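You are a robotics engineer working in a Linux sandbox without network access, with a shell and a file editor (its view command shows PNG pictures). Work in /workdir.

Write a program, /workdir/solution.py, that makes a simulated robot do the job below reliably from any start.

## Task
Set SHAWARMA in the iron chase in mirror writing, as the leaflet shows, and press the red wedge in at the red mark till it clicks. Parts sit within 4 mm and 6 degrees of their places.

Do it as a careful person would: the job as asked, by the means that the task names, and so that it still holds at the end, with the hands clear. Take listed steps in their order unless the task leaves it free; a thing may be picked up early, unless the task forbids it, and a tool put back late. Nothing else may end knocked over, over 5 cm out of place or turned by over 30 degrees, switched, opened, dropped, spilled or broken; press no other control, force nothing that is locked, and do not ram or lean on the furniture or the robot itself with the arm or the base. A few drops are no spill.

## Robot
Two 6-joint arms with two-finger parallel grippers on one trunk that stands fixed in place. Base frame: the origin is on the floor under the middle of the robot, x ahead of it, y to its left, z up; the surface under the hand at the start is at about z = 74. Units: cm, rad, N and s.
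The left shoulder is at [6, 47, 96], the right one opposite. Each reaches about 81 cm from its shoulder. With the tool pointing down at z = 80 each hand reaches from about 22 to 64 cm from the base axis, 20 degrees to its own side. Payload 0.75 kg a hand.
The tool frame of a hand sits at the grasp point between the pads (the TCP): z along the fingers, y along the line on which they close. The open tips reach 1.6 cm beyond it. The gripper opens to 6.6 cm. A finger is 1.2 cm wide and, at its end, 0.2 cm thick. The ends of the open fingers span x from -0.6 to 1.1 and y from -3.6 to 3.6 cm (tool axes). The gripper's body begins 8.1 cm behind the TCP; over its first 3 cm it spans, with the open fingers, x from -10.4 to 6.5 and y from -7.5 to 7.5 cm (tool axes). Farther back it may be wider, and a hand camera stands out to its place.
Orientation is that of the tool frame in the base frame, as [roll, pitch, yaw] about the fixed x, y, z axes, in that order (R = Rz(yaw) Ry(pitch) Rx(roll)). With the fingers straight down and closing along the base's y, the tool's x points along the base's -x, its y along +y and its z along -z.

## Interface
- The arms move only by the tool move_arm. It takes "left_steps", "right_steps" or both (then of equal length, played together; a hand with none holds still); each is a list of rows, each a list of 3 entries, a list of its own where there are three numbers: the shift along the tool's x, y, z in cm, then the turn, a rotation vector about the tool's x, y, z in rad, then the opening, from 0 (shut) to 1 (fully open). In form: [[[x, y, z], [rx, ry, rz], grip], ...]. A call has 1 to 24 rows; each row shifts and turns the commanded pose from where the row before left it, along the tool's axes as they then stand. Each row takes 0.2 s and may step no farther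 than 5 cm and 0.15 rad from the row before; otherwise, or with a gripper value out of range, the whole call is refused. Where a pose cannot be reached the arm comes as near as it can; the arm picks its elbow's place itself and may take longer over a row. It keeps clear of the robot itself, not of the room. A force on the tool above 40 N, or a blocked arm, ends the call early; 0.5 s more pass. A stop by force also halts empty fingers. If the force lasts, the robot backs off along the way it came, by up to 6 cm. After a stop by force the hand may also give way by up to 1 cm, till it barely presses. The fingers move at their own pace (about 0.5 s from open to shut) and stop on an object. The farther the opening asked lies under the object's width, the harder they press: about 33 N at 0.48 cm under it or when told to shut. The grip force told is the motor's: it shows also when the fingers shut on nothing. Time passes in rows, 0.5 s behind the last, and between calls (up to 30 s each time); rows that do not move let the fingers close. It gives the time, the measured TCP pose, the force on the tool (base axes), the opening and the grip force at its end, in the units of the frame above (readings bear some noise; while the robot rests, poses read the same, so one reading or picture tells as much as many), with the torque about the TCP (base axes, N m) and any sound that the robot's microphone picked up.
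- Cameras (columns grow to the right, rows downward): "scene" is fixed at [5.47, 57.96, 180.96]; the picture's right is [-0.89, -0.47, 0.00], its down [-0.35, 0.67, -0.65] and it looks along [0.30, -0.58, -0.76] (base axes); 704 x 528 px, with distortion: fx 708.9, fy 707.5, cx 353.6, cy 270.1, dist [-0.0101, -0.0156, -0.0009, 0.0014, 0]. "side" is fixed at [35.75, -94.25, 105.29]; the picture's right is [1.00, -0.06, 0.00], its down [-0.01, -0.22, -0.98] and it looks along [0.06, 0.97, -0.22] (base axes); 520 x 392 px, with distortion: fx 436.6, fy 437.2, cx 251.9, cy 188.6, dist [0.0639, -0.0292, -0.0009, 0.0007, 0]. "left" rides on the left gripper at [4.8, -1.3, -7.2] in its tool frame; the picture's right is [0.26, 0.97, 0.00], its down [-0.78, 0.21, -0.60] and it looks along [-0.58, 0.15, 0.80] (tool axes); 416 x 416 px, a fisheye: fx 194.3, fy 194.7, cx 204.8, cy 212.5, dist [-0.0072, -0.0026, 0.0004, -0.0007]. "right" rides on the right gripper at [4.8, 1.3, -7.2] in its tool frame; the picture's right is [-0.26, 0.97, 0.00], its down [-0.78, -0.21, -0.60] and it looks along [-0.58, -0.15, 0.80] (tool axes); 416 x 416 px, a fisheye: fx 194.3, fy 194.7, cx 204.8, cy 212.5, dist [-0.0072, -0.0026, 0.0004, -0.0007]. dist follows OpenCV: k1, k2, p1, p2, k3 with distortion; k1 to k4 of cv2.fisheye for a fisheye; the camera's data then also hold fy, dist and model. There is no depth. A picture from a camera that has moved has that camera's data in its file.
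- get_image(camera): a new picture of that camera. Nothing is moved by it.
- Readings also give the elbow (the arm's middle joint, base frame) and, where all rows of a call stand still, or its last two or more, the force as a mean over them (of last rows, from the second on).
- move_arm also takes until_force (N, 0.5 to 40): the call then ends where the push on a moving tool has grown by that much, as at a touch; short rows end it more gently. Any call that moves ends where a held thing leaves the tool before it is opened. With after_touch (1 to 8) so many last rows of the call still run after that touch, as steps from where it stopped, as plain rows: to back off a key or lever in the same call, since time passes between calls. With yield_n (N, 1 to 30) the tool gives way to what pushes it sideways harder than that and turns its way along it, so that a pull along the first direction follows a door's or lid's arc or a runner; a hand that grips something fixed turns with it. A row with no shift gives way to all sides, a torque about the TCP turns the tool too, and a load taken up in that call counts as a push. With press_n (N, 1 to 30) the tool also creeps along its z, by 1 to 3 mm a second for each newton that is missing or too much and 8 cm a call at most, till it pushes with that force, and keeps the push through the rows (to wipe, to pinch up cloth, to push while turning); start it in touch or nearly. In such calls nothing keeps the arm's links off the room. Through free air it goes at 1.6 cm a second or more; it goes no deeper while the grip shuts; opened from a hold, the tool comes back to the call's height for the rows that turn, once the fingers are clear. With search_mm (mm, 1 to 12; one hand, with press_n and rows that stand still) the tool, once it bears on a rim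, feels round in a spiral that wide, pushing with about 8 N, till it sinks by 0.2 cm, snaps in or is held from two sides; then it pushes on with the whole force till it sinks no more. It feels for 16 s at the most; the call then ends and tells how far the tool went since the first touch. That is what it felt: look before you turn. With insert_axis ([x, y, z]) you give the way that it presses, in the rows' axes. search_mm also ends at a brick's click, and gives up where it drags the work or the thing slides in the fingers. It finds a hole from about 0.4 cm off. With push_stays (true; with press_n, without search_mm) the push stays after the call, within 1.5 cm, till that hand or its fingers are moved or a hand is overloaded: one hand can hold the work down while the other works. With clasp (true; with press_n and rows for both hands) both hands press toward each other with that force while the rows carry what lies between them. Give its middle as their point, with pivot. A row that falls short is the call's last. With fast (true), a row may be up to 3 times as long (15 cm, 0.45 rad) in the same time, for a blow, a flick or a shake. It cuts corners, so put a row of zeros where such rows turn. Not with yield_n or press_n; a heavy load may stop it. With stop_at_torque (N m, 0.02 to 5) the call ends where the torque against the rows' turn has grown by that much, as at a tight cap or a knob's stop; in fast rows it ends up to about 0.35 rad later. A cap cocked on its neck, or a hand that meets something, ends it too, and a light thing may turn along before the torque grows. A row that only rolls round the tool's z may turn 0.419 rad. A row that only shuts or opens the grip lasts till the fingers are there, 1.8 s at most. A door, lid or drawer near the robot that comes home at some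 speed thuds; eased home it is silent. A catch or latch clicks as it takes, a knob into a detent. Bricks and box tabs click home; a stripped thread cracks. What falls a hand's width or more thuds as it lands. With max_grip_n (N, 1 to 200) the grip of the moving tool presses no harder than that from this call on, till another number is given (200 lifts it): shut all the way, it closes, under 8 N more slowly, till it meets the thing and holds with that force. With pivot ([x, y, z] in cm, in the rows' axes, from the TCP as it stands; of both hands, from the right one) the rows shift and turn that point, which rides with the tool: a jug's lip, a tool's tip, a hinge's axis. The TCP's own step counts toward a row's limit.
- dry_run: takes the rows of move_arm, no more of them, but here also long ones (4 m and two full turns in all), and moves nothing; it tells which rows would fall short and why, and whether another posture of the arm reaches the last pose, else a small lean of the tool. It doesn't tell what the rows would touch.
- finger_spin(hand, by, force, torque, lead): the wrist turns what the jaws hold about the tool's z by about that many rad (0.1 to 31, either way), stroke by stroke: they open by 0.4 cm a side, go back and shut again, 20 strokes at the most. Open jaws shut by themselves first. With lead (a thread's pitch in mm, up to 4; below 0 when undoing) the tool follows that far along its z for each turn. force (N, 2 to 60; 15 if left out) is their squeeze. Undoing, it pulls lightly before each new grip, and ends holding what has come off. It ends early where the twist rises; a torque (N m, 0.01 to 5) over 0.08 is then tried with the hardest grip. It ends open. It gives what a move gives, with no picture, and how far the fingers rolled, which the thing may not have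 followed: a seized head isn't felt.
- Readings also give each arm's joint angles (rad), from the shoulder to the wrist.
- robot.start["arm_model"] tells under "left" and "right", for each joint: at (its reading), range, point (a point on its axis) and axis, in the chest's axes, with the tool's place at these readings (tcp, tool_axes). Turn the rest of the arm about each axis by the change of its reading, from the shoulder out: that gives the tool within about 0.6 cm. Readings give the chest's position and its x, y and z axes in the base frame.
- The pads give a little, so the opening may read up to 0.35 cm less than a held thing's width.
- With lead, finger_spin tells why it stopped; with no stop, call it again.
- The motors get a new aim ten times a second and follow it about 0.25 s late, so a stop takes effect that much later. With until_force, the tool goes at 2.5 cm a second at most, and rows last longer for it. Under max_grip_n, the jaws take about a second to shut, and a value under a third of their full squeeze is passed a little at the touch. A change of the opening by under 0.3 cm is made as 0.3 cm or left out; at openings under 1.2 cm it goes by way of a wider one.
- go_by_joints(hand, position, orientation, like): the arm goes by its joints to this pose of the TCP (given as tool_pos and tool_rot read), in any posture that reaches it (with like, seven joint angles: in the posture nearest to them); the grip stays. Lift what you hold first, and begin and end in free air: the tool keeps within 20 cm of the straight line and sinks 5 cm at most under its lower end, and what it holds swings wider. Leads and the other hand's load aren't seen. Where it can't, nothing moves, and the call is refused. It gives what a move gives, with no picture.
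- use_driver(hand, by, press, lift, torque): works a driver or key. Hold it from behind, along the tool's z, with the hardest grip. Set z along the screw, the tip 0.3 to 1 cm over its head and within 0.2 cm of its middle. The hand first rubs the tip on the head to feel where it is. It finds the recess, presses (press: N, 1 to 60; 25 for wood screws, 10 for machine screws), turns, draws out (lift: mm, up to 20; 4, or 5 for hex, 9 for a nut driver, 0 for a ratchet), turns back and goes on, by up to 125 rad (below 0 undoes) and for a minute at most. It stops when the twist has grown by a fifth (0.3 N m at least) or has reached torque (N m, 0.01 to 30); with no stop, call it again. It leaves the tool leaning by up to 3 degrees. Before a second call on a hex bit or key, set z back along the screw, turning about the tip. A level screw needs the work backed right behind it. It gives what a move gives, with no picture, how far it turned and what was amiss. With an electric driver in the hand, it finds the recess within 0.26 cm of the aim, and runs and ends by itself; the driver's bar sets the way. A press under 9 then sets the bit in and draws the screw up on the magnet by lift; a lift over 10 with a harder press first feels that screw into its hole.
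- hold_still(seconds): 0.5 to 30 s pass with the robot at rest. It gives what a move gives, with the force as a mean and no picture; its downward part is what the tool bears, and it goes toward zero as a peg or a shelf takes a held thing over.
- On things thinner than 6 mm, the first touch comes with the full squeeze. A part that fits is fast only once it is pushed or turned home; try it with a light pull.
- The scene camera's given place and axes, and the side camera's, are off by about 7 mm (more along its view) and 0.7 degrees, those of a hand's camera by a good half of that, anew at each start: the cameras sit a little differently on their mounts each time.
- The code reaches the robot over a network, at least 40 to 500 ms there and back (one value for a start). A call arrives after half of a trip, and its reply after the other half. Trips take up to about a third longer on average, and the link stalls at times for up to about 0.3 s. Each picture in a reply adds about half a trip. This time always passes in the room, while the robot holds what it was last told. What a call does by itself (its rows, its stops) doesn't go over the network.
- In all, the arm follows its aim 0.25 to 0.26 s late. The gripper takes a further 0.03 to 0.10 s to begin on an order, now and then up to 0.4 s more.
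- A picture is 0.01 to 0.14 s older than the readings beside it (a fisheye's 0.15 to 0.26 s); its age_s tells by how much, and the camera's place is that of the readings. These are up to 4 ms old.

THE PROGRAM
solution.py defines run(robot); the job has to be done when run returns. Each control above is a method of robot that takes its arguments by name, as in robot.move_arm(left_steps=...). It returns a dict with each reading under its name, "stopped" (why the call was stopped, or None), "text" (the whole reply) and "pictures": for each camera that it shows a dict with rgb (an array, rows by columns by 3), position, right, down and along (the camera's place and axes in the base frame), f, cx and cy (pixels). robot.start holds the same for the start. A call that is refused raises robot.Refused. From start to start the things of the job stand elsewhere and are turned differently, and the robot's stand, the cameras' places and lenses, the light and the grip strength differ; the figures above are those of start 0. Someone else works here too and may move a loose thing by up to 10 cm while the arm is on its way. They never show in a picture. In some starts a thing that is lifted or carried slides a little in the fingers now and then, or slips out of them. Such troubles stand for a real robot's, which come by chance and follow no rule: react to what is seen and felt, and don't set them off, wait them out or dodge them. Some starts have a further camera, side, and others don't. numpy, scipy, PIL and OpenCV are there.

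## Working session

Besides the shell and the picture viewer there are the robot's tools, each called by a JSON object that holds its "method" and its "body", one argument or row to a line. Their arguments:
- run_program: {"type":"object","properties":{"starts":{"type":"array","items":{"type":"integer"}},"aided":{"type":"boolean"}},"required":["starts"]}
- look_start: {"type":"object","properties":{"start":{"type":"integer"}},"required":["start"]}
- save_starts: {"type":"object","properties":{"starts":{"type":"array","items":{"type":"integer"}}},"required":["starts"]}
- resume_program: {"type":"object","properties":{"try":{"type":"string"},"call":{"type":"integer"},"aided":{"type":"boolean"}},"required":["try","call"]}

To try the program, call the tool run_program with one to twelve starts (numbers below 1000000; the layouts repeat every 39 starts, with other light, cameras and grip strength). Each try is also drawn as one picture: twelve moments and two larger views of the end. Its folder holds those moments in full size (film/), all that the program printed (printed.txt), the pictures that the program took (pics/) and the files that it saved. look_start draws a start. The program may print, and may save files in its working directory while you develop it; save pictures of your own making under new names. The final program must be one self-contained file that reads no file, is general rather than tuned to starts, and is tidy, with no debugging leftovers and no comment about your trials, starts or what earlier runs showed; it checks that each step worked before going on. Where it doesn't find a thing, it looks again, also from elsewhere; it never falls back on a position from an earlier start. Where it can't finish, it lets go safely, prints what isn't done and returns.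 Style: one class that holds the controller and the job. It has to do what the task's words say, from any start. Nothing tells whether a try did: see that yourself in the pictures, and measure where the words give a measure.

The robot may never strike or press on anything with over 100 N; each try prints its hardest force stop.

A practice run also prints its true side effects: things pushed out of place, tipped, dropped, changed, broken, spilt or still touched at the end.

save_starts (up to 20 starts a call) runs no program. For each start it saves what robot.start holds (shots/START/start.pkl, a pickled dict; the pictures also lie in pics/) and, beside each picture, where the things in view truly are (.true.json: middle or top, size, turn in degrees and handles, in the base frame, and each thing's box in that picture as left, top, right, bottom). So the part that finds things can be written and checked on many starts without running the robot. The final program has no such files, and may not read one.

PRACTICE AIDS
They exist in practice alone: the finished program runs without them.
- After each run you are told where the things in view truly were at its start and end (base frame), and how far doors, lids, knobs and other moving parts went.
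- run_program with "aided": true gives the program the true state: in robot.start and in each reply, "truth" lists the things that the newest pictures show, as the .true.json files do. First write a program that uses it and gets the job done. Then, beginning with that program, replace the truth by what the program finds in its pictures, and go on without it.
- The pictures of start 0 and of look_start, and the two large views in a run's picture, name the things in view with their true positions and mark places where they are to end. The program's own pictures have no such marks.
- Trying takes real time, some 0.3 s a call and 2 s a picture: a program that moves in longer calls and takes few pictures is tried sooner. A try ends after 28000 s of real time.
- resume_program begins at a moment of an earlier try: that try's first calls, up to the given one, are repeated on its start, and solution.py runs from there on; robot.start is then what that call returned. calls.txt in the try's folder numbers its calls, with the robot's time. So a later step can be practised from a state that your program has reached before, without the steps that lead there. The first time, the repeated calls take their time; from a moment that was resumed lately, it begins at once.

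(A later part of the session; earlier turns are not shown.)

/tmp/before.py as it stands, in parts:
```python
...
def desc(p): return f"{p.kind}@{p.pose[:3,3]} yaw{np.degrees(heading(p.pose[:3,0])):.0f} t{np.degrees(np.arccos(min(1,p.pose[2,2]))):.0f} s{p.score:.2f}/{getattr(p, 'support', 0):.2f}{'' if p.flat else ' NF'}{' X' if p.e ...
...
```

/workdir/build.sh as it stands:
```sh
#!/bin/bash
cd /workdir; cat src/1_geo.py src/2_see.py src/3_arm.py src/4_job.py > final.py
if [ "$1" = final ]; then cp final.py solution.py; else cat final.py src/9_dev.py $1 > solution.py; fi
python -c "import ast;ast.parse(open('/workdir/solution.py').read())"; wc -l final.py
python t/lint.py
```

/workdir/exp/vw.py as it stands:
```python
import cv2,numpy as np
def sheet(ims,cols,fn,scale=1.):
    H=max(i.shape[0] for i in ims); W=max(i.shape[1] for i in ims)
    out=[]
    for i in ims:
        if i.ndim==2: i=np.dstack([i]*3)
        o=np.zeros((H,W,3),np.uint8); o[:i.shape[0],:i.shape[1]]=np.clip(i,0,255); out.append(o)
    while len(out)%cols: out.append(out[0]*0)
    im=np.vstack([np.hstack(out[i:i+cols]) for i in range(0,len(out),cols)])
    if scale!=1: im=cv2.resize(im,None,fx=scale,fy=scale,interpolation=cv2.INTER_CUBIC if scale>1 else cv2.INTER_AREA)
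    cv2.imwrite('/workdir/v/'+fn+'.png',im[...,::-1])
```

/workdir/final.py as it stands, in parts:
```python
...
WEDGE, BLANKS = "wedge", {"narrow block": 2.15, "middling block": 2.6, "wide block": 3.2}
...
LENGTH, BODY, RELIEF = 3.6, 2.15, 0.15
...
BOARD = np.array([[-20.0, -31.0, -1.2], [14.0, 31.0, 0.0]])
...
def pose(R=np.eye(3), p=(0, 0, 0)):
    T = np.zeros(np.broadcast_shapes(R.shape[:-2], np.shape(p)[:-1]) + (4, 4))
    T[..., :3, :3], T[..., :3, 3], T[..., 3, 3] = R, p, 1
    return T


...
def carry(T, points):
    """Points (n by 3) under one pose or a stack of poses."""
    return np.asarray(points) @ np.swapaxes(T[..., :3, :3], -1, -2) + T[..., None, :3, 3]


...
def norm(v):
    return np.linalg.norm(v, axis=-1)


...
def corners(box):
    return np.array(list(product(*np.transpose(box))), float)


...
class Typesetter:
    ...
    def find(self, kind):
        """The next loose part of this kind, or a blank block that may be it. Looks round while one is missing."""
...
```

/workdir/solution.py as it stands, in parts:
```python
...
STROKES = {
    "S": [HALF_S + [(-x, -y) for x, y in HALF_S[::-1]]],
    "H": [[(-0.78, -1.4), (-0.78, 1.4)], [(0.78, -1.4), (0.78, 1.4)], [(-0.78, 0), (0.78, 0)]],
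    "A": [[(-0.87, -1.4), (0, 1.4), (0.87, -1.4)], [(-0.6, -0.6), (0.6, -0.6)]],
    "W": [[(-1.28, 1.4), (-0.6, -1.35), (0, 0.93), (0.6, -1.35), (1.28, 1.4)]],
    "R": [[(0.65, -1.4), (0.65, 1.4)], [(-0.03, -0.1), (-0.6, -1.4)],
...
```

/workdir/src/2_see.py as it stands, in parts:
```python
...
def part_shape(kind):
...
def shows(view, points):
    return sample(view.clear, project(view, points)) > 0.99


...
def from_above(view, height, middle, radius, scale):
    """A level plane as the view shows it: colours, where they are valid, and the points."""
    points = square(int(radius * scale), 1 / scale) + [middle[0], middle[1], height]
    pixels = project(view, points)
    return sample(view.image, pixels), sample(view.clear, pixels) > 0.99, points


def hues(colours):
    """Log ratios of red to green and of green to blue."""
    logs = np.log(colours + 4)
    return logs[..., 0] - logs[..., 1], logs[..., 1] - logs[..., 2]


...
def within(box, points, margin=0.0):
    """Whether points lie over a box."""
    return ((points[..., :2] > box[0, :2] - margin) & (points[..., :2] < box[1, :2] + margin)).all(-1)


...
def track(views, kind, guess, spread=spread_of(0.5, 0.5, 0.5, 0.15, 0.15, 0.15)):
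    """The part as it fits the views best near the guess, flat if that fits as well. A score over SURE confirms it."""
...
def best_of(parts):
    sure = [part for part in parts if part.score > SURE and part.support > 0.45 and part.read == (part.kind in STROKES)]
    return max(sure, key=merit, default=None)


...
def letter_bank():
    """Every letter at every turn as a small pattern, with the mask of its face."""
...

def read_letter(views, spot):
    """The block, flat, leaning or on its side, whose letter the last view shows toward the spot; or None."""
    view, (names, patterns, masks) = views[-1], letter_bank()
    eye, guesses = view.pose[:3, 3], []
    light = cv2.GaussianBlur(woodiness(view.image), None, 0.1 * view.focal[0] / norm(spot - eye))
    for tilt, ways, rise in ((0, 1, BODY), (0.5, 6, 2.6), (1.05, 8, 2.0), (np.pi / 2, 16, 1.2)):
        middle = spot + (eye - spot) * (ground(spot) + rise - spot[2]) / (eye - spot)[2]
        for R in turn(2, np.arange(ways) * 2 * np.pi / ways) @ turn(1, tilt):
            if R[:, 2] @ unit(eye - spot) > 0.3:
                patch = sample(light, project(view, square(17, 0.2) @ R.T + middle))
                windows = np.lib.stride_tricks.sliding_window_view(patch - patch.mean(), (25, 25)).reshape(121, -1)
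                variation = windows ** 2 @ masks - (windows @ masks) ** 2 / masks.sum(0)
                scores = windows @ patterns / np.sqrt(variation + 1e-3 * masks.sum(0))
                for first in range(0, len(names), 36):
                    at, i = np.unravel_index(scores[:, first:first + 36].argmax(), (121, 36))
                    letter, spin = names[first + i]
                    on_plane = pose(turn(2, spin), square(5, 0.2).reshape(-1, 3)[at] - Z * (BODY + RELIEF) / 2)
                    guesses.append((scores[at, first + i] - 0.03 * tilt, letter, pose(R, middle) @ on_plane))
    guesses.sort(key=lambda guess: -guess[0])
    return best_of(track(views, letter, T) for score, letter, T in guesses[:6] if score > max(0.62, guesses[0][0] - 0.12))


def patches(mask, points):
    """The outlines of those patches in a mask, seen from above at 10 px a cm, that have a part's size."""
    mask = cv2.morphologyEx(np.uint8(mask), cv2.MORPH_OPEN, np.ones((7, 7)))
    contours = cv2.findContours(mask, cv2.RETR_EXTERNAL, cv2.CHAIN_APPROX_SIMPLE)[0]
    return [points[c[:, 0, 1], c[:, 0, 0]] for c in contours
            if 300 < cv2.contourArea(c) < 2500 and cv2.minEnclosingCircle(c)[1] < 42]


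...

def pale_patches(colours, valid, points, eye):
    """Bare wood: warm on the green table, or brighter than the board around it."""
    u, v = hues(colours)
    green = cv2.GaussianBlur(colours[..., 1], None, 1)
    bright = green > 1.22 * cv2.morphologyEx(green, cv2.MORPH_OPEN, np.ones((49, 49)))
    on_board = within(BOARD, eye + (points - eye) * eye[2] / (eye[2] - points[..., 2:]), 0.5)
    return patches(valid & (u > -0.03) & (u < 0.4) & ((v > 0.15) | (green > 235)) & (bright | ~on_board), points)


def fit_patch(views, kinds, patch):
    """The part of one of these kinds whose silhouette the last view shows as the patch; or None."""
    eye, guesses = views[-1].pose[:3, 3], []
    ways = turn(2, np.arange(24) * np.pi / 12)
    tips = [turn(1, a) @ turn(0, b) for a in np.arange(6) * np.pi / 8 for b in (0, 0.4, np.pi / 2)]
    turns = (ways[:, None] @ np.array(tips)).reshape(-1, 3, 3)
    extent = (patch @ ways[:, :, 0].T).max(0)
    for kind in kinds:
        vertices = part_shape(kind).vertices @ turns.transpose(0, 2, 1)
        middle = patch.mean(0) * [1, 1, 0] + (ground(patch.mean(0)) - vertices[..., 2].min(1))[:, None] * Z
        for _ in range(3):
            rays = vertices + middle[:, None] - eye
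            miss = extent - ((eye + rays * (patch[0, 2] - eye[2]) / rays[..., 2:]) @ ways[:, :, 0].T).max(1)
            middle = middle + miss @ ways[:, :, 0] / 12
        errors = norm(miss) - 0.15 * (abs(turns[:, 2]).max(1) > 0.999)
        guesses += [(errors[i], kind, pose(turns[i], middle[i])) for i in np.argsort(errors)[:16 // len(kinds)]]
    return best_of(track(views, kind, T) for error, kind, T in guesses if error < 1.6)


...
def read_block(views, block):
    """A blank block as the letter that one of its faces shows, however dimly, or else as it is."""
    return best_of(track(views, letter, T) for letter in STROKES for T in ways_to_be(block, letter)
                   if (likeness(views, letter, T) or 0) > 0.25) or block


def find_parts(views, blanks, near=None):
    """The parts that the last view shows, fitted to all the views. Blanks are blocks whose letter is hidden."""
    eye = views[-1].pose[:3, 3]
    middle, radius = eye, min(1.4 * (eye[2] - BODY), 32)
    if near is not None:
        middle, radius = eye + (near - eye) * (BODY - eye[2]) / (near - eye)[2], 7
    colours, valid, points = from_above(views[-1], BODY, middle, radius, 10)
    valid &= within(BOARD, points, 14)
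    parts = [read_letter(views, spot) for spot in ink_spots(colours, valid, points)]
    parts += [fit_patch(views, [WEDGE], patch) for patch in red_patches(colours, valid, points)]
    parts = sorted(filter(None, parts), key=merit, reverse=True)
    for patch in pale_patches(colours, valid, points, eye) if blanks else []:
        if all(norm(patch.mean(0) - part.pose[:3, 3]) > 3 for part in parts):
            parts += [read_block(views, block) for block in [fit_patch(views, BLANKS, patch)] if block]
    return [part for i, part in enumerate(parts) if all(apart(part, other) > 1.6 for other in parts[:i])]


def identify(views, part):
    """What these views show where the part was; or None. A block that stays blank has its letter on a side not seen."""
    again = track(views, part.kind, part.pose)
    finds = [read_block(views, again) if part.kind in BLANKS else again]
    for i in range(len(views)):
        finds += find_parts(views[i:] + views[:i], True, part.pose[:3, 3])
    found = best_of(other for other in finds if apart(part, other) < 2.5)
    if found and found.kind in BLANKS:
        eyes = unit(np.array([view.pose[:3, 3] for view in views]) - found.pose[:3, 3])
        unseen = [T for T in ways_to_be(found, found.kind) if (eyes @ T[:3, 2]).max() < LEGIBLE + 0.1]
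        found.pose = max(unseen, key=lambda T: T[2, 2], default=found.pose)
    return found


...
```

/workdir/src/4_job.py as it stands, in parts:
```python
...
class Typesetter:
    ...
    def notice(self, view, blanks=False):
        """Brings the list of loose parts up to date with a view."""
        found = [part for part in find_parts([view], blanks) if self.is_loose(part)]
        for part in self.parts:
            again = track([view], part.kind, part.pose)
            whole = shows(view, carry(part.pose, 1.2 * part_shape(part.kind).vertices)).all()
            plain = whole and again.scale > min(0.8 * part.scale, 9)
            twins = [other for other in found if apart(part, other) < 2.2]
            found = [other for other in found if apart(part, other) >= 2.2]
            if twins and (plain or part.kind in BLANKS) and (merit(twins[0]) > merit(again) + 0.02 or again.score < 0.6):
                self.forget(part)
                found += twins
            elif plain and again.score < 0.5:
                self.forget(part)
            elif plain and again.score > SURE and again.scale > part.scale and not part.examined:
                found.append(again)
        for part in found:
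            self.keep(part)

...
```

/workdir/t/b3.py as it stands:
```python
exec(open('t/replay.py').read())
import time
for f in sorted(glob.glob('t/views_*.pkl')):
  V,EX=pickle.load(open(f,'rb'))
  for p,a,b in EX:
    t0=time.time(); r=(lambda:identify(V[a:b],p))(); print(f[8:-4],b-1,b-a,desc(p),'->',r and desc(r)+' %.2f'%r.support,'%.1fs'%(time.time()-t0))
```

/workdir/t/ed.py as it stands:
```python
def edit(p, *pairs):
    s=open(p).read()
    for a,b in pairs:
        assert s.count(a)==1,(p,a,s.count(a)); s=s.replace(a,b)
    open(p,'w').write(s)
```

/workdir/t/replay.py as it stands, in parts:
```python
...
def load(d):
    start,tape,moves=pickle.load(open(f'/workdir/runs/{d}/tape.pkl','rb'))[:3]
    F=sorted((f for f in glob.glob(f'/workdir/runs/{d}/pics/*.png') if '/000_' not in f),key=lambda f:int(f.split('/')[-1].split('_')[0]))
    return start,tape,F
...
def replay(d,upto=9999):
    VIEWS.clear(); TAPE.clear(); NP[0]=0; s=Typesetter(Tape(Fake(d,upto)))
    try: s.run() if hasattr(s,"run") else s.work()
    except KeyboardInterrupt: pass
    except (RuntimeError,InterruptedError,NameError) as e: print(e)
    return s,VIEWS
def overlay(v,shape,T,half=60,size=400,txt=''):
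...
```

View /workdir/v/s.png

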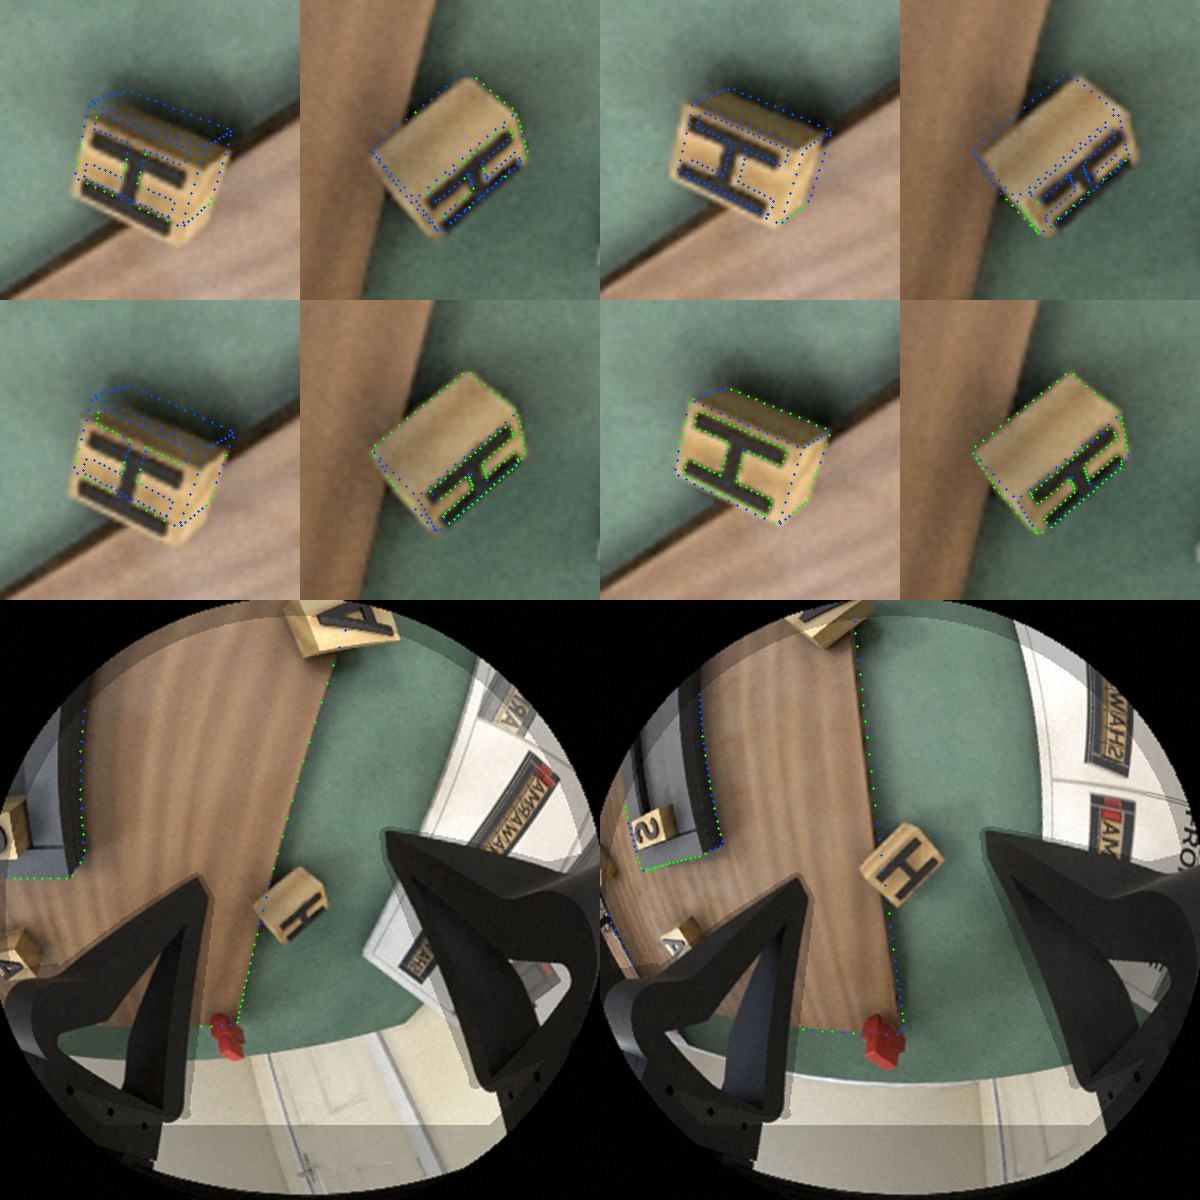

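```bash
cd /workdir && cp src/2_see.py /tmp/2_see_before.py && cp /tmp/b.txt /tmp/base.txt && python - <<'E'
exec(open('t/ed.py').read())
edit('src/2_see.py',
('''    again = track(views, part.kind, part.pose)
    finds = [read_block(views, again) if part.kind in BLANKS else again]
    for i in range(len(views)):
        finds += find_parts(views[i:] + views[:i], True, part.pose[:3, 3])
''','''    guesses = sum((find_parts([view], True, part.pose[:3, 3]) for view in views), [part])
    finds = [track(views, guess.kind, guess.pose) for guess in guesses]
    finds = [read_block(views, find) if find.kind in BLANKS else find for find in finds]
'''))
E
./build.sh; timeout 550 python t/b3.py > /tmp/b.txt 2>&1; python - <<'E'
import re,numpy as np
A=open('/tmp/base.txt').read().split('\n');B=open('/tmp/b.txt').read().split('\n')
def P(l):
    r=l.split('->')[1]; m=re.search(r'([\w ]+)@\[([^]]*)\] yaw(\S+) t(\d+) s(\S+)/(\S+)',r)
    return m and (m[1].strip(),np.array(m[2].split(),float),float(m[4]),float(m[5]))
for a,b in zip(A,B):
    if not a: continue
    p,q=P(a),P(b)
    if bool(p)!=bool(q) or p and (p[0]!=q[0] or np.linalg.norm(p[1]-q[1])>.12 or abs(p[2]-q[2])>3): print(a);print('      NEW',b.split('->')[1])
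E
```

```text
1387 final.py
016_start10 28 2 wide block@[ 14.9 -26.1   0.7] yaw-18 t39 s0.85/0.76 NF -> A@[ 14.91 -26.16   0.62] yaw-83 t30 s0.97/0.80 NF 0.80 2.7s
      NEW  A@[ 14.88 -26.15   0.8 ] yaw-85 t35 s0.97/0.85 NF 0.85 0.4s
019_start35 15 2 H@[ 15.65 -15.63   0.18] yaw-55 t23 s0.87/0.86 NF -> None 2.4s
      NEW  H@[ 15.39 -15.48   0.7 ] yaw123 t24 s0.93/0.90 NF 0.90 0.5s
```

```bash
cd /workdir && grep -h SURVEY runs/019*/log.txt; sed -n 80,116p runs/019_start3/log.txt | cut -c1-260
```

```text
[25|9] SURVEY leaflet [23.   -1.67] 0.0 kit [array([37.51,  6.49, 75.03]), array([38.01,  6.89, 75.2 ])] 
[25|9] SURVEY leaflet [21.67 15.33] -0.02 kit [array([43.29, -8.74, 75.45]), array([43.74, -8.51, 75.24])] 
[25|9] SURVEY leaflet [17.67  9.  ] 0.0 kit [array([42.66, 11.46, 75.16]), array([42.77, 13.18, 74.76])] 
[25|9] SURVEY leaflet [16.67 -1.33] 0.0 kit [array([43.76, 11.94, 75.09]), array([44.49, 11.48, 75.59])] 
[25|9] SURVEY leaflet [21.67 -4.67] 0.13 kit [array([39.72, -3.  , 75.33]), array([38.48, -2.95, 75.09])] 
[25|9] SURVEY leaflet [16.33  7.33] 0.0 kit [array([37.74, -3.47, 75.36]), array([40.39, -3.22, 74.99])] 
[25|9] SURVEY leaflet [23.33 -1.67] 0.08 kit [array([39.59,  2.35, 75.29]), array([39.51,  1.8 , 75.03])] 
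[25|9] SURVEY leaflet [21.67  7.67] 0.0 kit [array([47.3 , -3.77, 75.31]), array([49.03, -4.  , 75.02])] 
[247|67] EXAMINE A@[9.4  8.61 1.32] yaw18 t22 s0.86/0.41 NF -> []
[249|68]  notice gone [] new []
[251|69]  notice gone [] new []
[253|70]  notice gone [] new []
[255|71]  notice gone [] new []
[257|72]  notice gone [] new ['wide block@[-24.55 -10.79   0.69] yaw-179 t74 s0.81/0.72 NF']
[263|74] EXAMINE wide block@[-24.55 -10.79   0.69] yaw-179 t74 s0.81/0.72 NF -> []
[266|75]  notice gone [] new []
[268|76]  notice gone [] new []
[272|77]  notice gone [] new []
[274|78]  notice gone [] new []
[276|79]  notice gone [] new []
[280|80]  notice gone [] new []
[282|81]  notice gone [] new []
[284|82]  notice gone [] new []
[287|83]  notice gone [] new []
[289|84]  notice gone [] new []
[291|85]  notice gone [] new []
[295|86]  notice gone [] new []
[297|87]  notice gone [] new []
[300|88]  notice gone [] new []
[303|89]  notice gone [] new []
[306|90]  notice gone [] new ['narrow block@[-24.48 -26.66   0.9 ] yaw0 t29 s0.88/0.78 NF']
[314|92] EXAMINE narrow block@[-24.48 -26.66   0.9 ] yaw0 t29 s0.88/0.78 NF -> []
[319|93]  notice gone [] new []
[322|94]  notice gone [] new ['middling block@[-24.89  20.52   0.86] yaw-0 t92 s0.99/0.89 NF', 'middling block@[-24.83  17.65   0.99] yaw0 t81 s0.99/0.88 NF', 'narrow block@[-24.54 -11.06   0.62] yaw0 t30 s0.87/0.78 NF']
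[335|98] EXAMINE middling block@[-24.89  20.52   0.86] yaw-0 t92 s0.99/0.89 NF -> ['middling block@[-24.83  17.65   0.99] yaw0 t81 s0.99/0.88 NF']
[347|102] EXAMINE middling block@[-24.83  17.65   0.99] yaw0 t81 s0.99/0.88 NF -> []
[355|104] EXAMINE narrow block@[-24.54 -11.06   0.62] yaw0 t30 s0.87/0.78 NF -> []
[357|105]  notice gone [] new []
[362|106]  notice gone [] new []
[364|107]  notice gone [] new []
[368|108]  notice gone [] new ['A@[10.48  7.18  1.8 ] yaw23 t90 s0.90/0.88']
[381|112] EXAMINE A@[10.48  7.18  1.8 ] yaw23 t90 s0.90/0.88 -> ['A@[10.45  7.22  1.8 ] yaw24 t90 s0.97/0.76 X']
[381|112] PLAN A A@[10.45  7.22  1.8 ] yaw24 t90 s0.97/0.76 X left span 2.6 back 0.15 roll 0.0 tilt 45 reach 44.0 rest [-12.87  -9.5    2.55] 0.4s
[389|114]  pick None A@[10.42  7.25  1.85] yaw24 t90 s0.84/0.75 moved [-0.03  0.02  0.05] miss [-0.17  0.05 -0.03] 2.5
[392|115]   hold True [-0.    0.4  -0.14  0.06 -0.    0.  ] 0.84 at [-11.95 -10.09   3.99] [ 0.  -1.4 -2.9]
```

```bash
cd /workdir && cat > t/i2.py <<'E'
exec(open('t/replay.py').read())
track=_track
V,EX=pickle.load(open('t/views_019_start3.pkl','rb'))
P=[p for p,a,b in EX if p.kind=='A'][-1]; print(desc(P))
ims=[]
for i in list(range(32,46))+list(range(66,109)):
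    v=V[i]
    if not shows(v,carry(P.pose,part_shape('A').vertices)).all(): continue
    eye=v.pose[:3,3]; d=norm(eye-P.pose[:3,3])
    if d>29: continue
    near=P.pose[:3,3]; middle=eye + (near - eye) * (BODY - eye[2]) / (near - eye)[2]
    col,val,pts=from_above(v,BODY,middle,7,10)
    pp=pale_patches(col,val,pts,eye)
    t=track([v],'middling block',P.pose)
    print(i,'d%.0f'%d,'patches',len(pp),[desc(p) for p in find_parts([v],True,near)],'| track',desc(t))
    im=cv2.resize(col.clip(0,255).astype(np.uint8),(282,282))
    for p in pp: cv2.polylines(im,[np.int32((p[:,:2]-pts[0,0,:2])*20)],True,(0,0,255),1)
    ims.append(np.vstack([overlay(v,part_shape('middling block'),t.pose,40,282,str(i)),im]))
n=7; ims=ims[:14]; ims+=[0*ims[0]]*(-len(ims)%n)
cv2.imwrite('v/s.png',np.vstack([np.hstack(ims[i:i+n]) for i in range(0,len(ims),n)])[...,::-1])
E
python t/i2.py
```

```text
A@[10.48  7.18  1.8 ] yaw23 t90 s0.90/0.88
32 d25 patches 1 [] | track middling block@[10.51  7.42  1.77] yaw22 t90 s1.04/0.93
34 d26 patches 2 [] | track middling block@[10.51  7.34  1.77] yaw23 t90 s1.06/0.94
35 d20 patches 1 [] | track middling block@[10.67  7.58  0.89] yaw24 t89 s0.99/0.88 NF
40 d23 patches 0 [] | track middling block@[10.42  7.26  1.77] yaw21 t90 s1.04/0.93
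66 d17 patches 1 [] | track middling block@[10.25  7.02  1.65] yaw27 t95 s0.86/0.76 NF
67 d17 patches 1 [] | track middling block@[10.53  7.23  1.76] yaw18 t90 s0.95/0.85
68 d24 patches 1 [] | track middling block@[10.51  7.26  1.78] yaw21 t90 s1.03/0.92
69 d26 patches 2 [] | track middling block@[10.51  7.29  1.77] yaw23 t90 s1.11/0.99
71 d21 patches 1 [] | track middling block@[10.69  7.5   0.83] yaw23 t90 s1.03/0.92 NF
75 d23 patches 3 [] | track middling block@[10.43  7.22  1.77] yaw21 t90 s1.04/0.93
86 d24 patches 0 [] | track middling block@[10.51  7.29  1.77] yaw23 t90 s1.07/0.96
89 d21 patches 1 [] | track middling block@[10.42  7.28  1.8 ] yaw23 t90 s1.08/0.97
93 d24 patches 0 [] | track middling block@[10.37  7.24  1.79] yaw21 t90 s0.93/0.83
```

View /workdir/v/s.png

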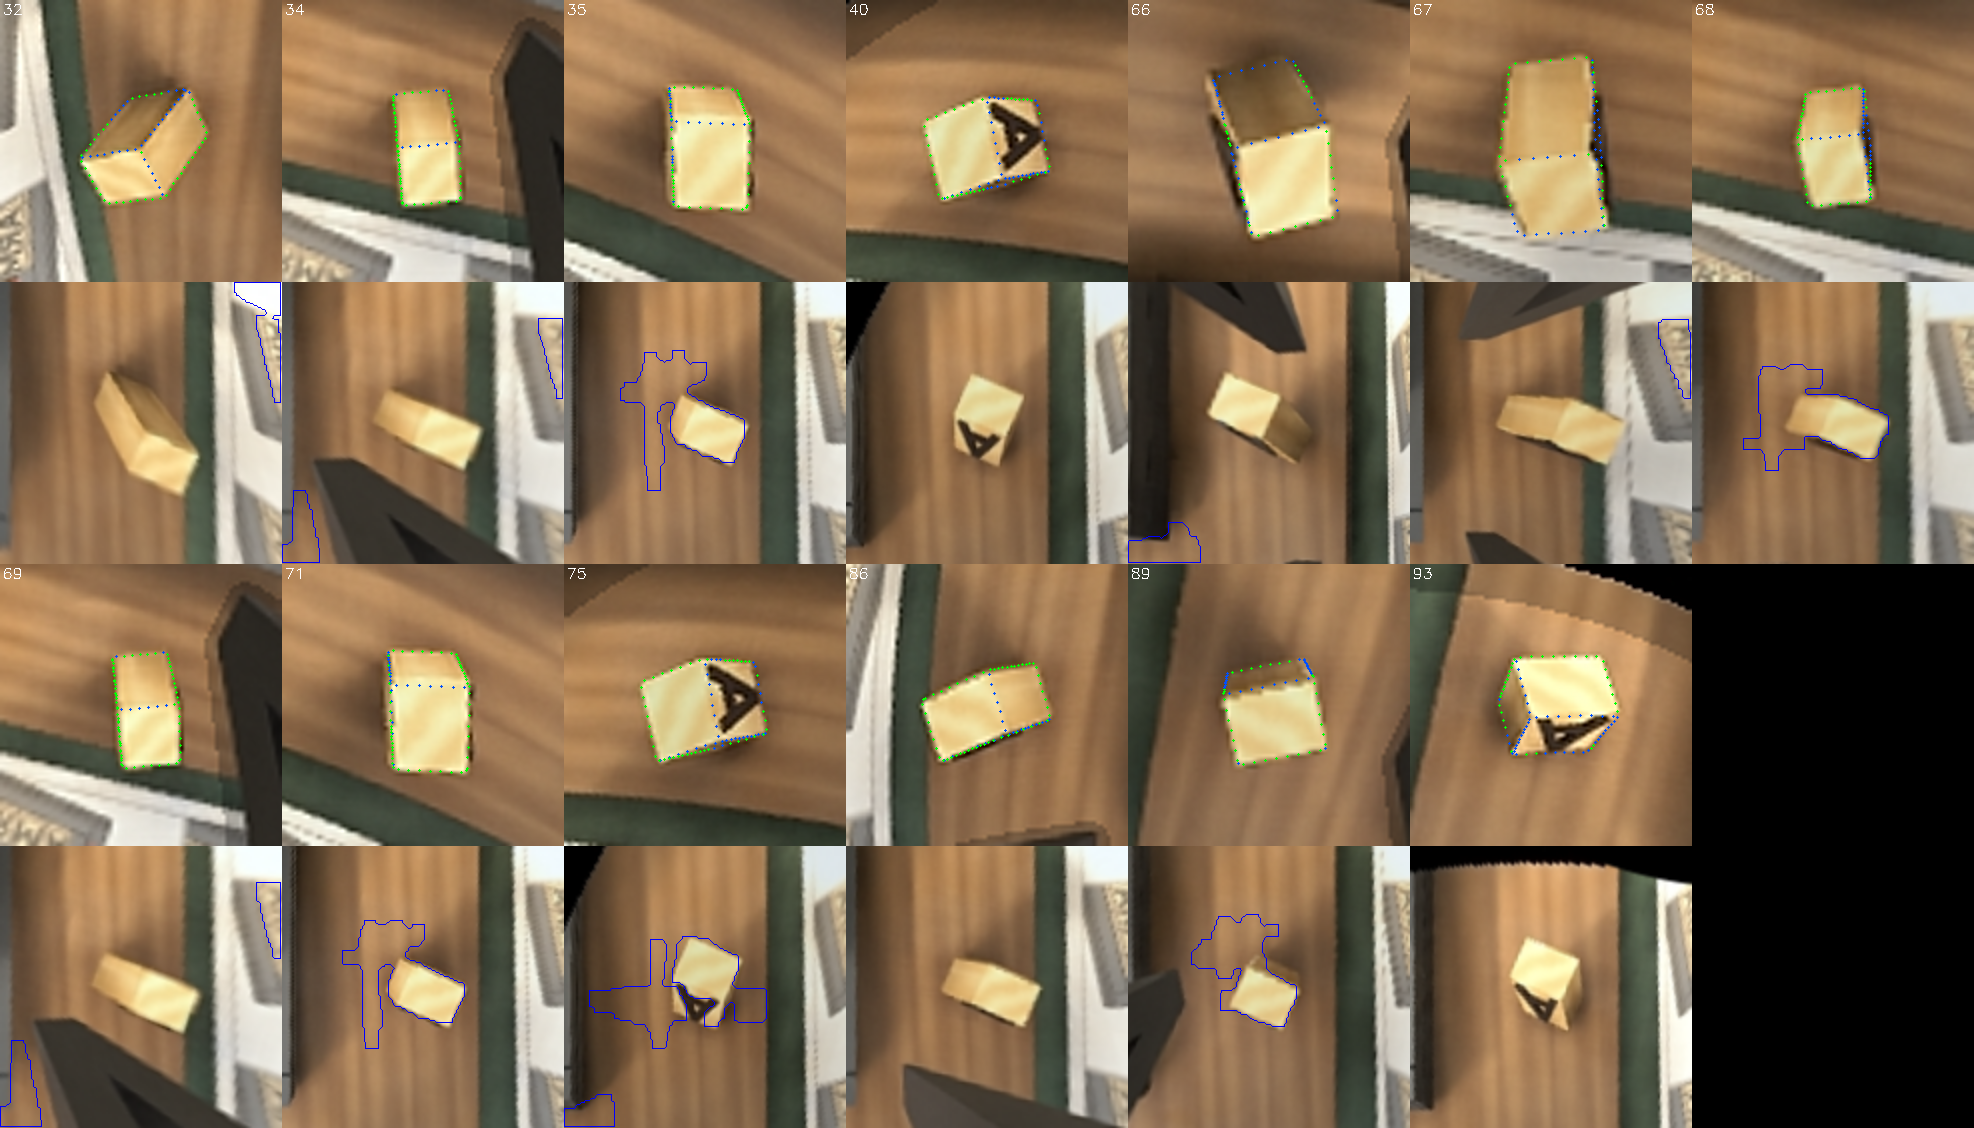

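```bash
cd /workdir && cat > t/i3.py <<'E'
# collect views of blocks that do not show their letter from above
exec(open('t/replay.py').read())
track=_track
D=[]
for f in sorted(glob.glob('t/views_*.pkl')):
    run=f[8:-4]; start,tape,F=load(run); ims=[x for n,x in tape if n=='get_image']
    bd=[t for x in [start]+ims for t in x.get('truth') or [] if 'kit board' in t['name']]
    if not bd: continue
    o=np.array(bd[0]['centre'])+[3,0,.6]
    V=None
    for i,x in enumerate(ims):
        for t in x.get('truth') or []:
            if 'block' in t['name'] and t['tilt']>60:
                if V is None: V,EX=pickle.load(open(f,'rb'))
                if i>=len(V) or V[i] is None: continue
                v=V[i]; c=np.array(t['centre'])-o; d=norm(v.pose[:3,3]-c)
                if 14<d<32 and c[2]<3.5 and shows(v,c+corners([[-2,-2,-1.5],[2,2,1.5]])).all() and norm((v.pose[:3,3]-c)[:2])<1.4*(v.pose[2,3]-2):
                    D.append((run,i,Record(**{**vars(v),'image':np.uint8(v.image),'clear':np.uint8(v.clear)}),t['name'],c,t['tilt']))
pickle.dump(D,open('t/blanks.pkl','wb'))
import collections; print(collections.Counter((d[0],d[3],d[5]//30*30) for d in D))
E
python t/i3.py; cat > t/i4.py <<'E'
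exec(open('t/replay.py').read())
D=pickle.load(open('t/blanks.pkl','rb'))
def V(v): return Record(**{**vars(v),'image':np.float32(v.image),'clear':np.float32(v.clear)})
ims=[]
for run,i,v,name,near,tilt in D[::max(1,len(D)//36)][:39]:
    v=V(v); eye=v.pose[:3,3]; middle=eye + (near - eye) * (BODY - eye[2]) / (near - eye)[2]
    col,val,pts=from_above(v,BODY,middle,7,10); u,w=hues(cv2.GaussianBlur(col,None,1))
    on=within(BOARD, eye + (pts - eye) * eye[2] / (eye[2] - pts[..., 2:]), 0.5)&val&(u>.2)
    m=np.median(u[on]) if on.any() else .4
    a=col.clip(0,255).astype(np.uint8).copy(); cv2.putText(a,'%.2f'%m,(2,12),0,.4,(255,255,255))
    ims.append(np.vstack([a,cv2.applyColorMap(np.uint8(np.clip((m-u)/.2*128+64,0,255)),cv2.COLORMAP_JET)[...,::-1]]))
n=13; ims+=[0*ims[0]]*(-len(ims)%n)
cv2.imwrite('v/s.png',np.vstack([np.hstack(ims[i:i+n]) for i in range(0,len(ims),n)])[...,::-1])
E
python t/i4.py
```

```text
Counter({('015_start26', 'letter a block', 90): 22, ('015_start27', 'letter r block', 180): 22, ('019_start3', 'letter a block', 90): 18, ('015_start27', 'letter s block', 90): 10, ('018_start27', 'letter s block', 90): 9, ('019_start28', 'letter a block', 90): 9, ('019_start29', 'letter s block', 90): 9, ('019_start26', 'letter a block', 90): 8, ('015_start27', 'letter r block', 90): 6, ('016_start6', 'letter a block', 90): 6, ('016_start2', 'letter a block', 90): 5, ('018_start27', 'letter r block', 90): 5, ('018_start8', 'letter s block', 90): 5, ('015_start37', 'letter s block', 90): 4, ('016_start36', 'letter h block', 90): 4, ('019_start37', 'letter s block', 90): 4})
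```

View /workdir/v/s.png

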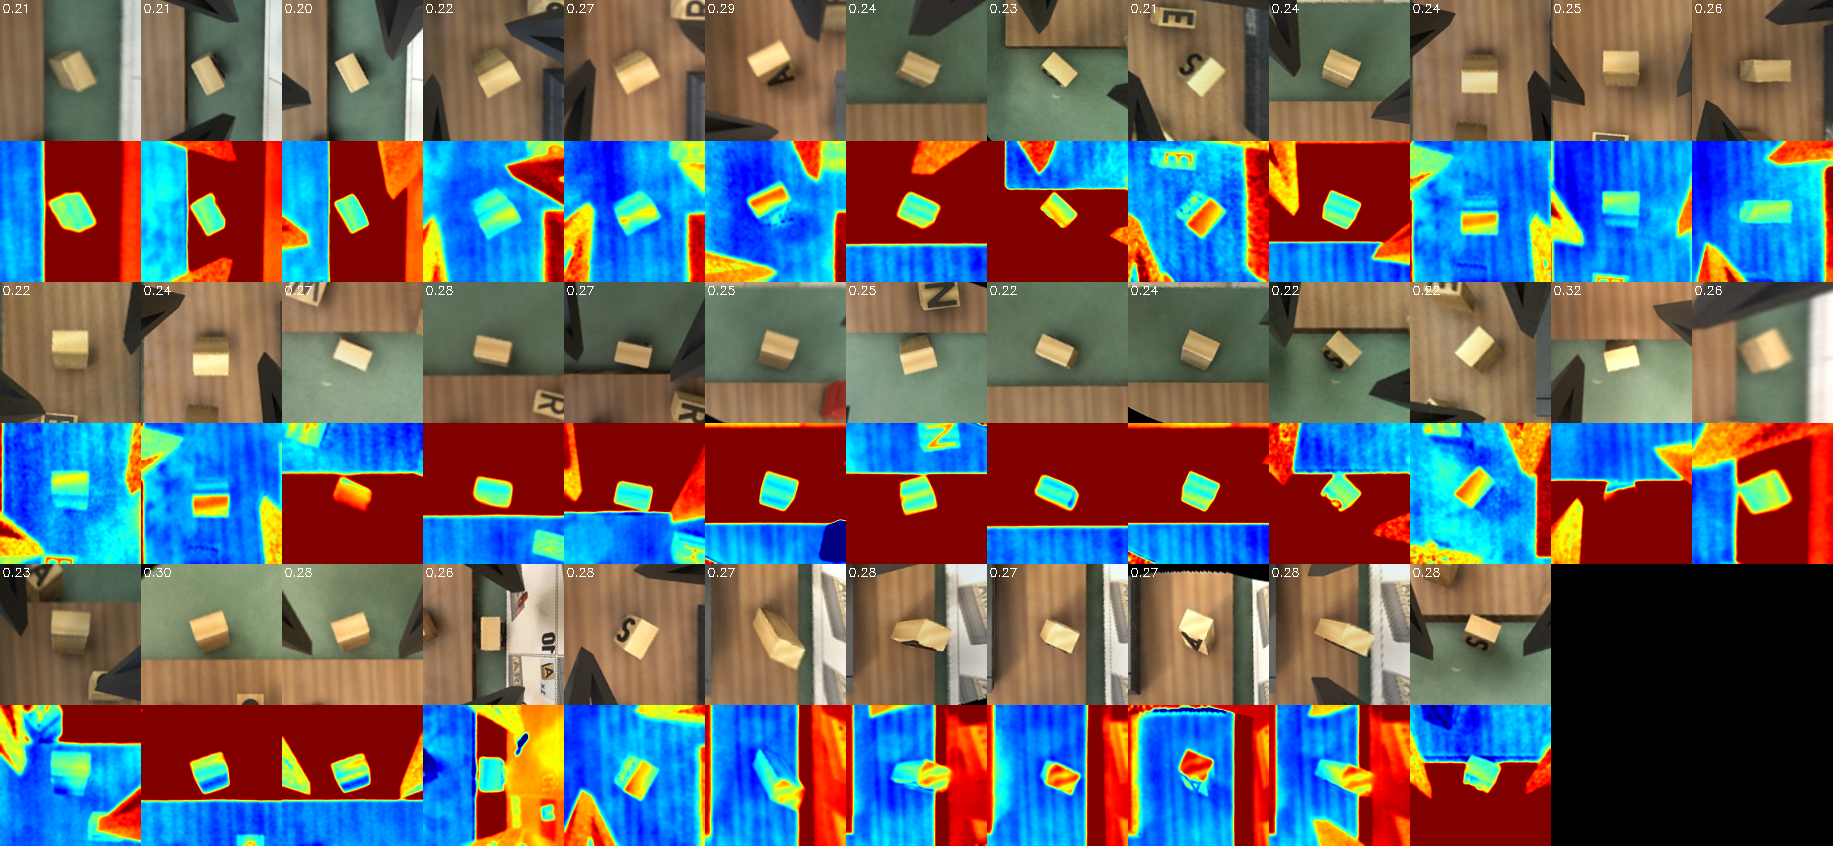

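```bash
cd /workdir && sed -i 's/m=np.median(u\[on\]) if on.any() else .4/u=u-.7*w; m=np.median(u[on]) if on.any() else .4/' t/i4.py && python t/i4.py; cat > t/i5.py <<'E'
exec(open('t/replay.py').read())
track=_track
import collections
D=pickle.load(open('t/blanks.pkl','rb'))
def V(v): return Record(**{**vars(v),'image':np.float32(v.image),'clear':np.float32(v.clear)})
R=collections.defaultdict(str); t0=time.time(); miss=[]; nb=0
for j,(run,i,v,name,near,tilt) in enumerate(D):
    v=V(v); F=find_parts(v if 'def find_parts(view,' in open(os.environ.get('SRC','solution.py')).read() else [v],True)
    f=[p for p in F if norm(p.pose[:3,3]-near)<1.6]
    nb+=sum(p.kind in BLANKS and norm(p.pose[:3,3]-near)>=1.6 for p in F)
    R[run,name,tuple(np.round(near[:2]/3)*3)]+='.' if not f else f[0].kind if f[0].kind in STROKES else 'b'
    if not f: miss.append(j)
for k,r in R.items(): print(k[0],k[1],np.array(k[2]),r)
print('found',len(D)-len(miss),'of',len(D),'other blanks',nb,'%.1fs'%((time.time()-t0)/len(D))); print(miss)
E
timeout 550 python t/i5.py
```

```text
015_start26 letter a block [ 18. -12.] bbbbbbbbb
015_start26 letter a block [ -9. -15.] .bAbbbAbbbbAb
015_start27 letter s block [-15.  33.] bb.Sb
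015_start27 letter r block [ -3. -36.] bbbRbb
015_start27 letter s block [-9.  6.] ...S.
015_start27 letter r block [-12.  -9.] bb.bb...b..bbbb.bb.bbb
015_start37 letter s block [-12.  33.] bSbb
016_start2 letter a block [  3. -33.] bbAbb
016_start36 letter h block [  3. -36.] bbHb
016_start6 letter a block [ 3. 33.] bbbbAb
018_start27 letter s block [-15.  33.] bbbbSb
018_start27 letter r block [ -3. -36.] bbbRb
018_start27 letter s block [-9.  6.] .S.
018_start8 letter s block [-12.  33.] bbbbb
019_start26 letter a block [ 18. -12.] bbbbb
019_start26 letter a block [ -9. -27.] Ab.
019_start28 letter a block [ -3. -33.] bbbbbbbAb
019_start29 letter s block [15. 12.] bbbb
019_start29 letter s block [-12.  -9.] .S.
019_start29 letter s block [-6. -0.] S.
019_start3 letter a block [9. 6.] .............A....
019_start37 letter s block [-12.  33.] bbSb
found 109 of 146 other blanks 20 0.7s
[9, 26, 29, 30, 31, 33, 40, 43, 44, 45, 47, 48, 53, 56, 90, 92, 105, 119, 121, 123, 124, 125, 126, 127, 128, 129, 130, 131, 132, 133, 134, 135, 136, 138, 139, 140, 141]
```

View /workdir/v/s.png

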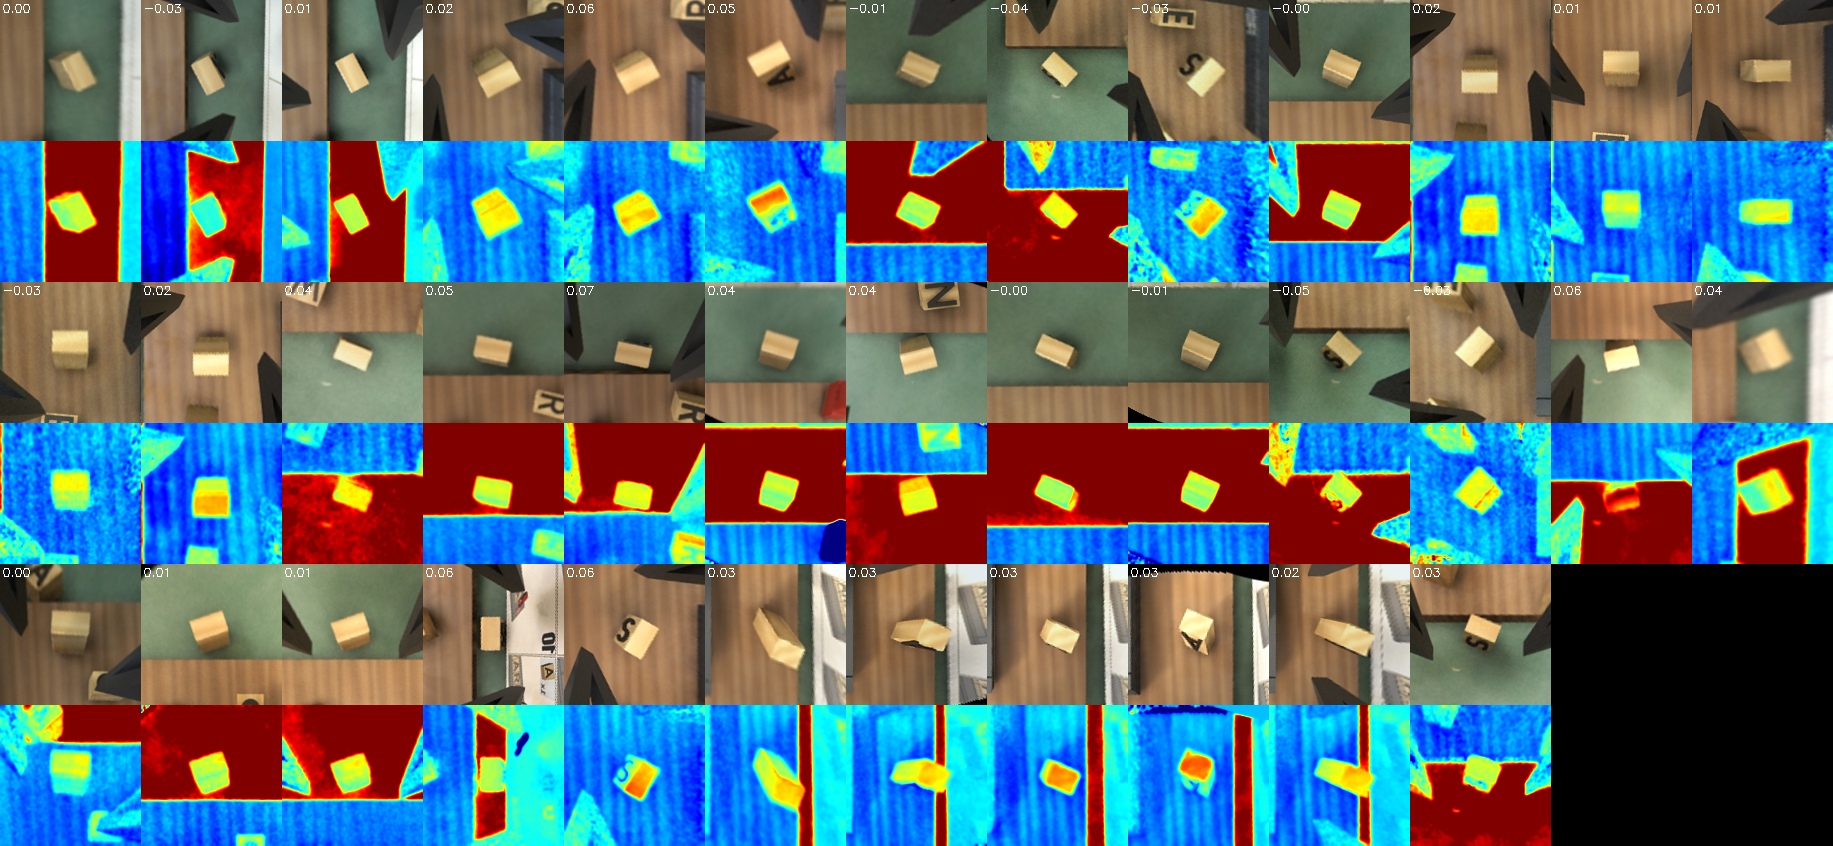

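```bash
cd /workdir && python - <<'E'
exec(open('t/ed.py').read())
edit('src/2_see.py',
('''def read_letter(views, spot):
    """The block, flat, leaning or on its side, whose letter the last view shows toward the spot; or None."""
    view, (names, patterns, masks) = views[-1], letter_bank()
''','''def read_letter(view, spot):
    """The block, flat, leaning or on its side, whose letter the view shows toward the spot; or None."""
    names, patterns, masks = letter_bank()
'''),
("    return best_of(track(views, letter, T) for score, letter, T in guesses[:6] if score > max(0.62, guesses[0][0] - 0.12))",
 "    least = max(0.62, guesses[0][0] - 0.12)\n    return best_of(track([view], letter, T) for score, letter, T in guesses[:6] if score > least)"),
('''def pale_patches(colours, valid, points, eye):
    """Bare wood: warm on the green table, or brighter than the board around it."""
    u, v = hues(colours)
    green = cv2.GaussianBlur(colours[..., 1], None, 1)
    bright = green > 1.22 * cv2.morphologyEx(green, cv2.MORPH_OPEN, np.ones((49, 49)))
    on_board = within(BOARD, eye + (points - eye) * eye[2] / (eye[2] - points[..., 2:]), 0.5)
    return patches(valid & (u > -0.03) & (u < 0.4) & ((v > 0.15) | (green > 235)) & (bright | ~on_board), points)
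''','''def pale_patches(colours, valid, points):
    """Bare wood is redder than the table, and yellower than the board by an amount that depends on the light."""
    u, v = hues(cv2.GaussianBlur(colours, None, 1))
    return sum((patches(valid & (u > -0.03) & (0.7 * v - u > least), points) for least in (0.08, 0.13, 0.03)), [])
'''),
('''def fit_patch(views, kinds, patch):
    """The part of one of these kinds whose silhouette the last view shows as the patch; or None."""
    eye, guesses = views[-1].pose[:3, 3], []
''','''def fit_patch(view, kinds, patch):
    """The part of one of these kinds whose silhouette the view shows as the patch; or None."""
    eye, guesses = view.pose[:3, 3], []
'''),
("    return best_of(track(views, kind, T) for error, kind, T in guesses if error < 1.6)","    return best_of(track([view], kind, T) for error, kind, T in guesses if error < 1.6)"),
('''def find_parts(views, blanks, near=None):
    """The parts that the last view shows, fitted to all the views. Blanks are blocks whose letter is hidden."""
    eye = views[-1].pose[:3, 3]
''','''def find_parts(view, blanks, near=None):
    """The parts that a view shows. Blanks are blocks whose letter is hidden."""
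    eye = view.pose[:3, 3]
'''),
("from_above(views[-1], BODY,","from_above(view, BODY,"),
("read_letter(views, spot) for","read_letter(view, spot) for"),
("fit_patch(views, [WEDGE]","fit_patch(view, [WEDGE]"),
("pale_patches(colours, valid, points, eye) if","pale_patches(colours, valid, points) if"),
("[read_block(views, block) for block in [fit_patch(views, BLANKS, patch)]","[read_block([view], block) for block in [fit_patch(view, BLANKS, patch)]"),
("find_parts([view], True,","find_parts(view, True,"))
edit('src/4_job.py',("find_parts([view], blanks)","find_parts(view, blanks)"))
E
./build.sh; timeout 550 python t/i5.py
```

```text
1385 final.py
015_start26 letter a block [ 18. -12.] bbbbbbbbb
015_start26 letter a block [ -9. -15.] bbAbbbAbbbbAb
015_start27 letter s block [-15.  33.] bb.Sb
015_start27 letter r block [ -3. -36.] bbbRbb
015_start27 letter s block [-9.  6.] bbbSb
015_start27 letter r block [-12.  -9.] bbbbbbbbbbbbbbbbbbbbbb
015_start37 letter s block [-12.  33.] bSbb
016_start2 letter a block [  3. -33.] bbAbb
016_start36 letter h block [  3. -36.] bbbb
016_start6 letter a block [ 3. 33.] bbbbAb
018_start27 letter s block [-15.  33.] bbbbSb
018_start27 letter r block [ -3. -36.] bbbRb
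018_start27 letter s block [-9.  6.] bSb
018_start8 letter s block [-12.  33.] bb.bb
019_start26 letter a block [ 18. -12.] bbbbb
019_start26 letter a block [ -9. -27.] Abb
019_start28 letter a block [ -3. -33.] bbbbbbbAb
019_start29 letter s block [15. 12.] bbbb
019_start29 letter s block [-12.  -9.] bS.
019_start29 letter s block [-6. -0.] Sb
019_start3 letter a block [9. 6.] bbbbb.bbbbbbbAb.bb
019_start37 letter s block [-12.  33.] bbSb
found 141 of 146 other blanks 34 0.6s
[26, 95, 121, 129, 139]
```

```bash
cd /workdir && cat > t/i6.py <<'E'
exec(open('t/replay.py').read())
track=_track
D=pickle.load(open('t/blanks.pkl','rb'))
def V(v): return Record(**{**vars(v),'image':np.float32(v.image),'clear':np.float32(v.clear)})
ims=[]
for j in (26,95,121,129,139):
    run,i,v,name,near,tilt=D[j]; v=V(v); eye=v.pose[:3,3]; middle=eye + (near - eye) * (BODY - eye[2]) / (near - eye)[2]
    col,val,pts=from_above(v,BODY,middle,7,10); im=cv2.resize(col.clip(0,255).astype(np.uint8),(200,200))
    for p in pale_patches(col,val,pts): cv2.polylines(im,[np.int32((p[:,:2]-pts[0,0,:2])*200/14.1)],True,(0,0,255),1)
    ims.append(im)
for j,(run,i,v,name,near,tilt) in enumerate(D):
    v=V(v)
    for p in find_parts(v,True):
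        if p.kind in BLANKS and norm(p.pose[:3,3]-near)>=1.6: ims.append(overlay(v,part_shape(p.kind),p.pose,40,200,'%d %s %.2f'%(j,p.pose[:3,3].round().astype(int),p.support)))
n=10; ims+=[0*ims[0]]*(-len(ims)%n)
cv2.imwrite('v/s.png',np.vstack([np.hstack(ims[i:i+n]) for i in range(0,len(ims),n)])[...,::-1])
E
timeout 550 python t/i6.py
```

```text
(no output)
```

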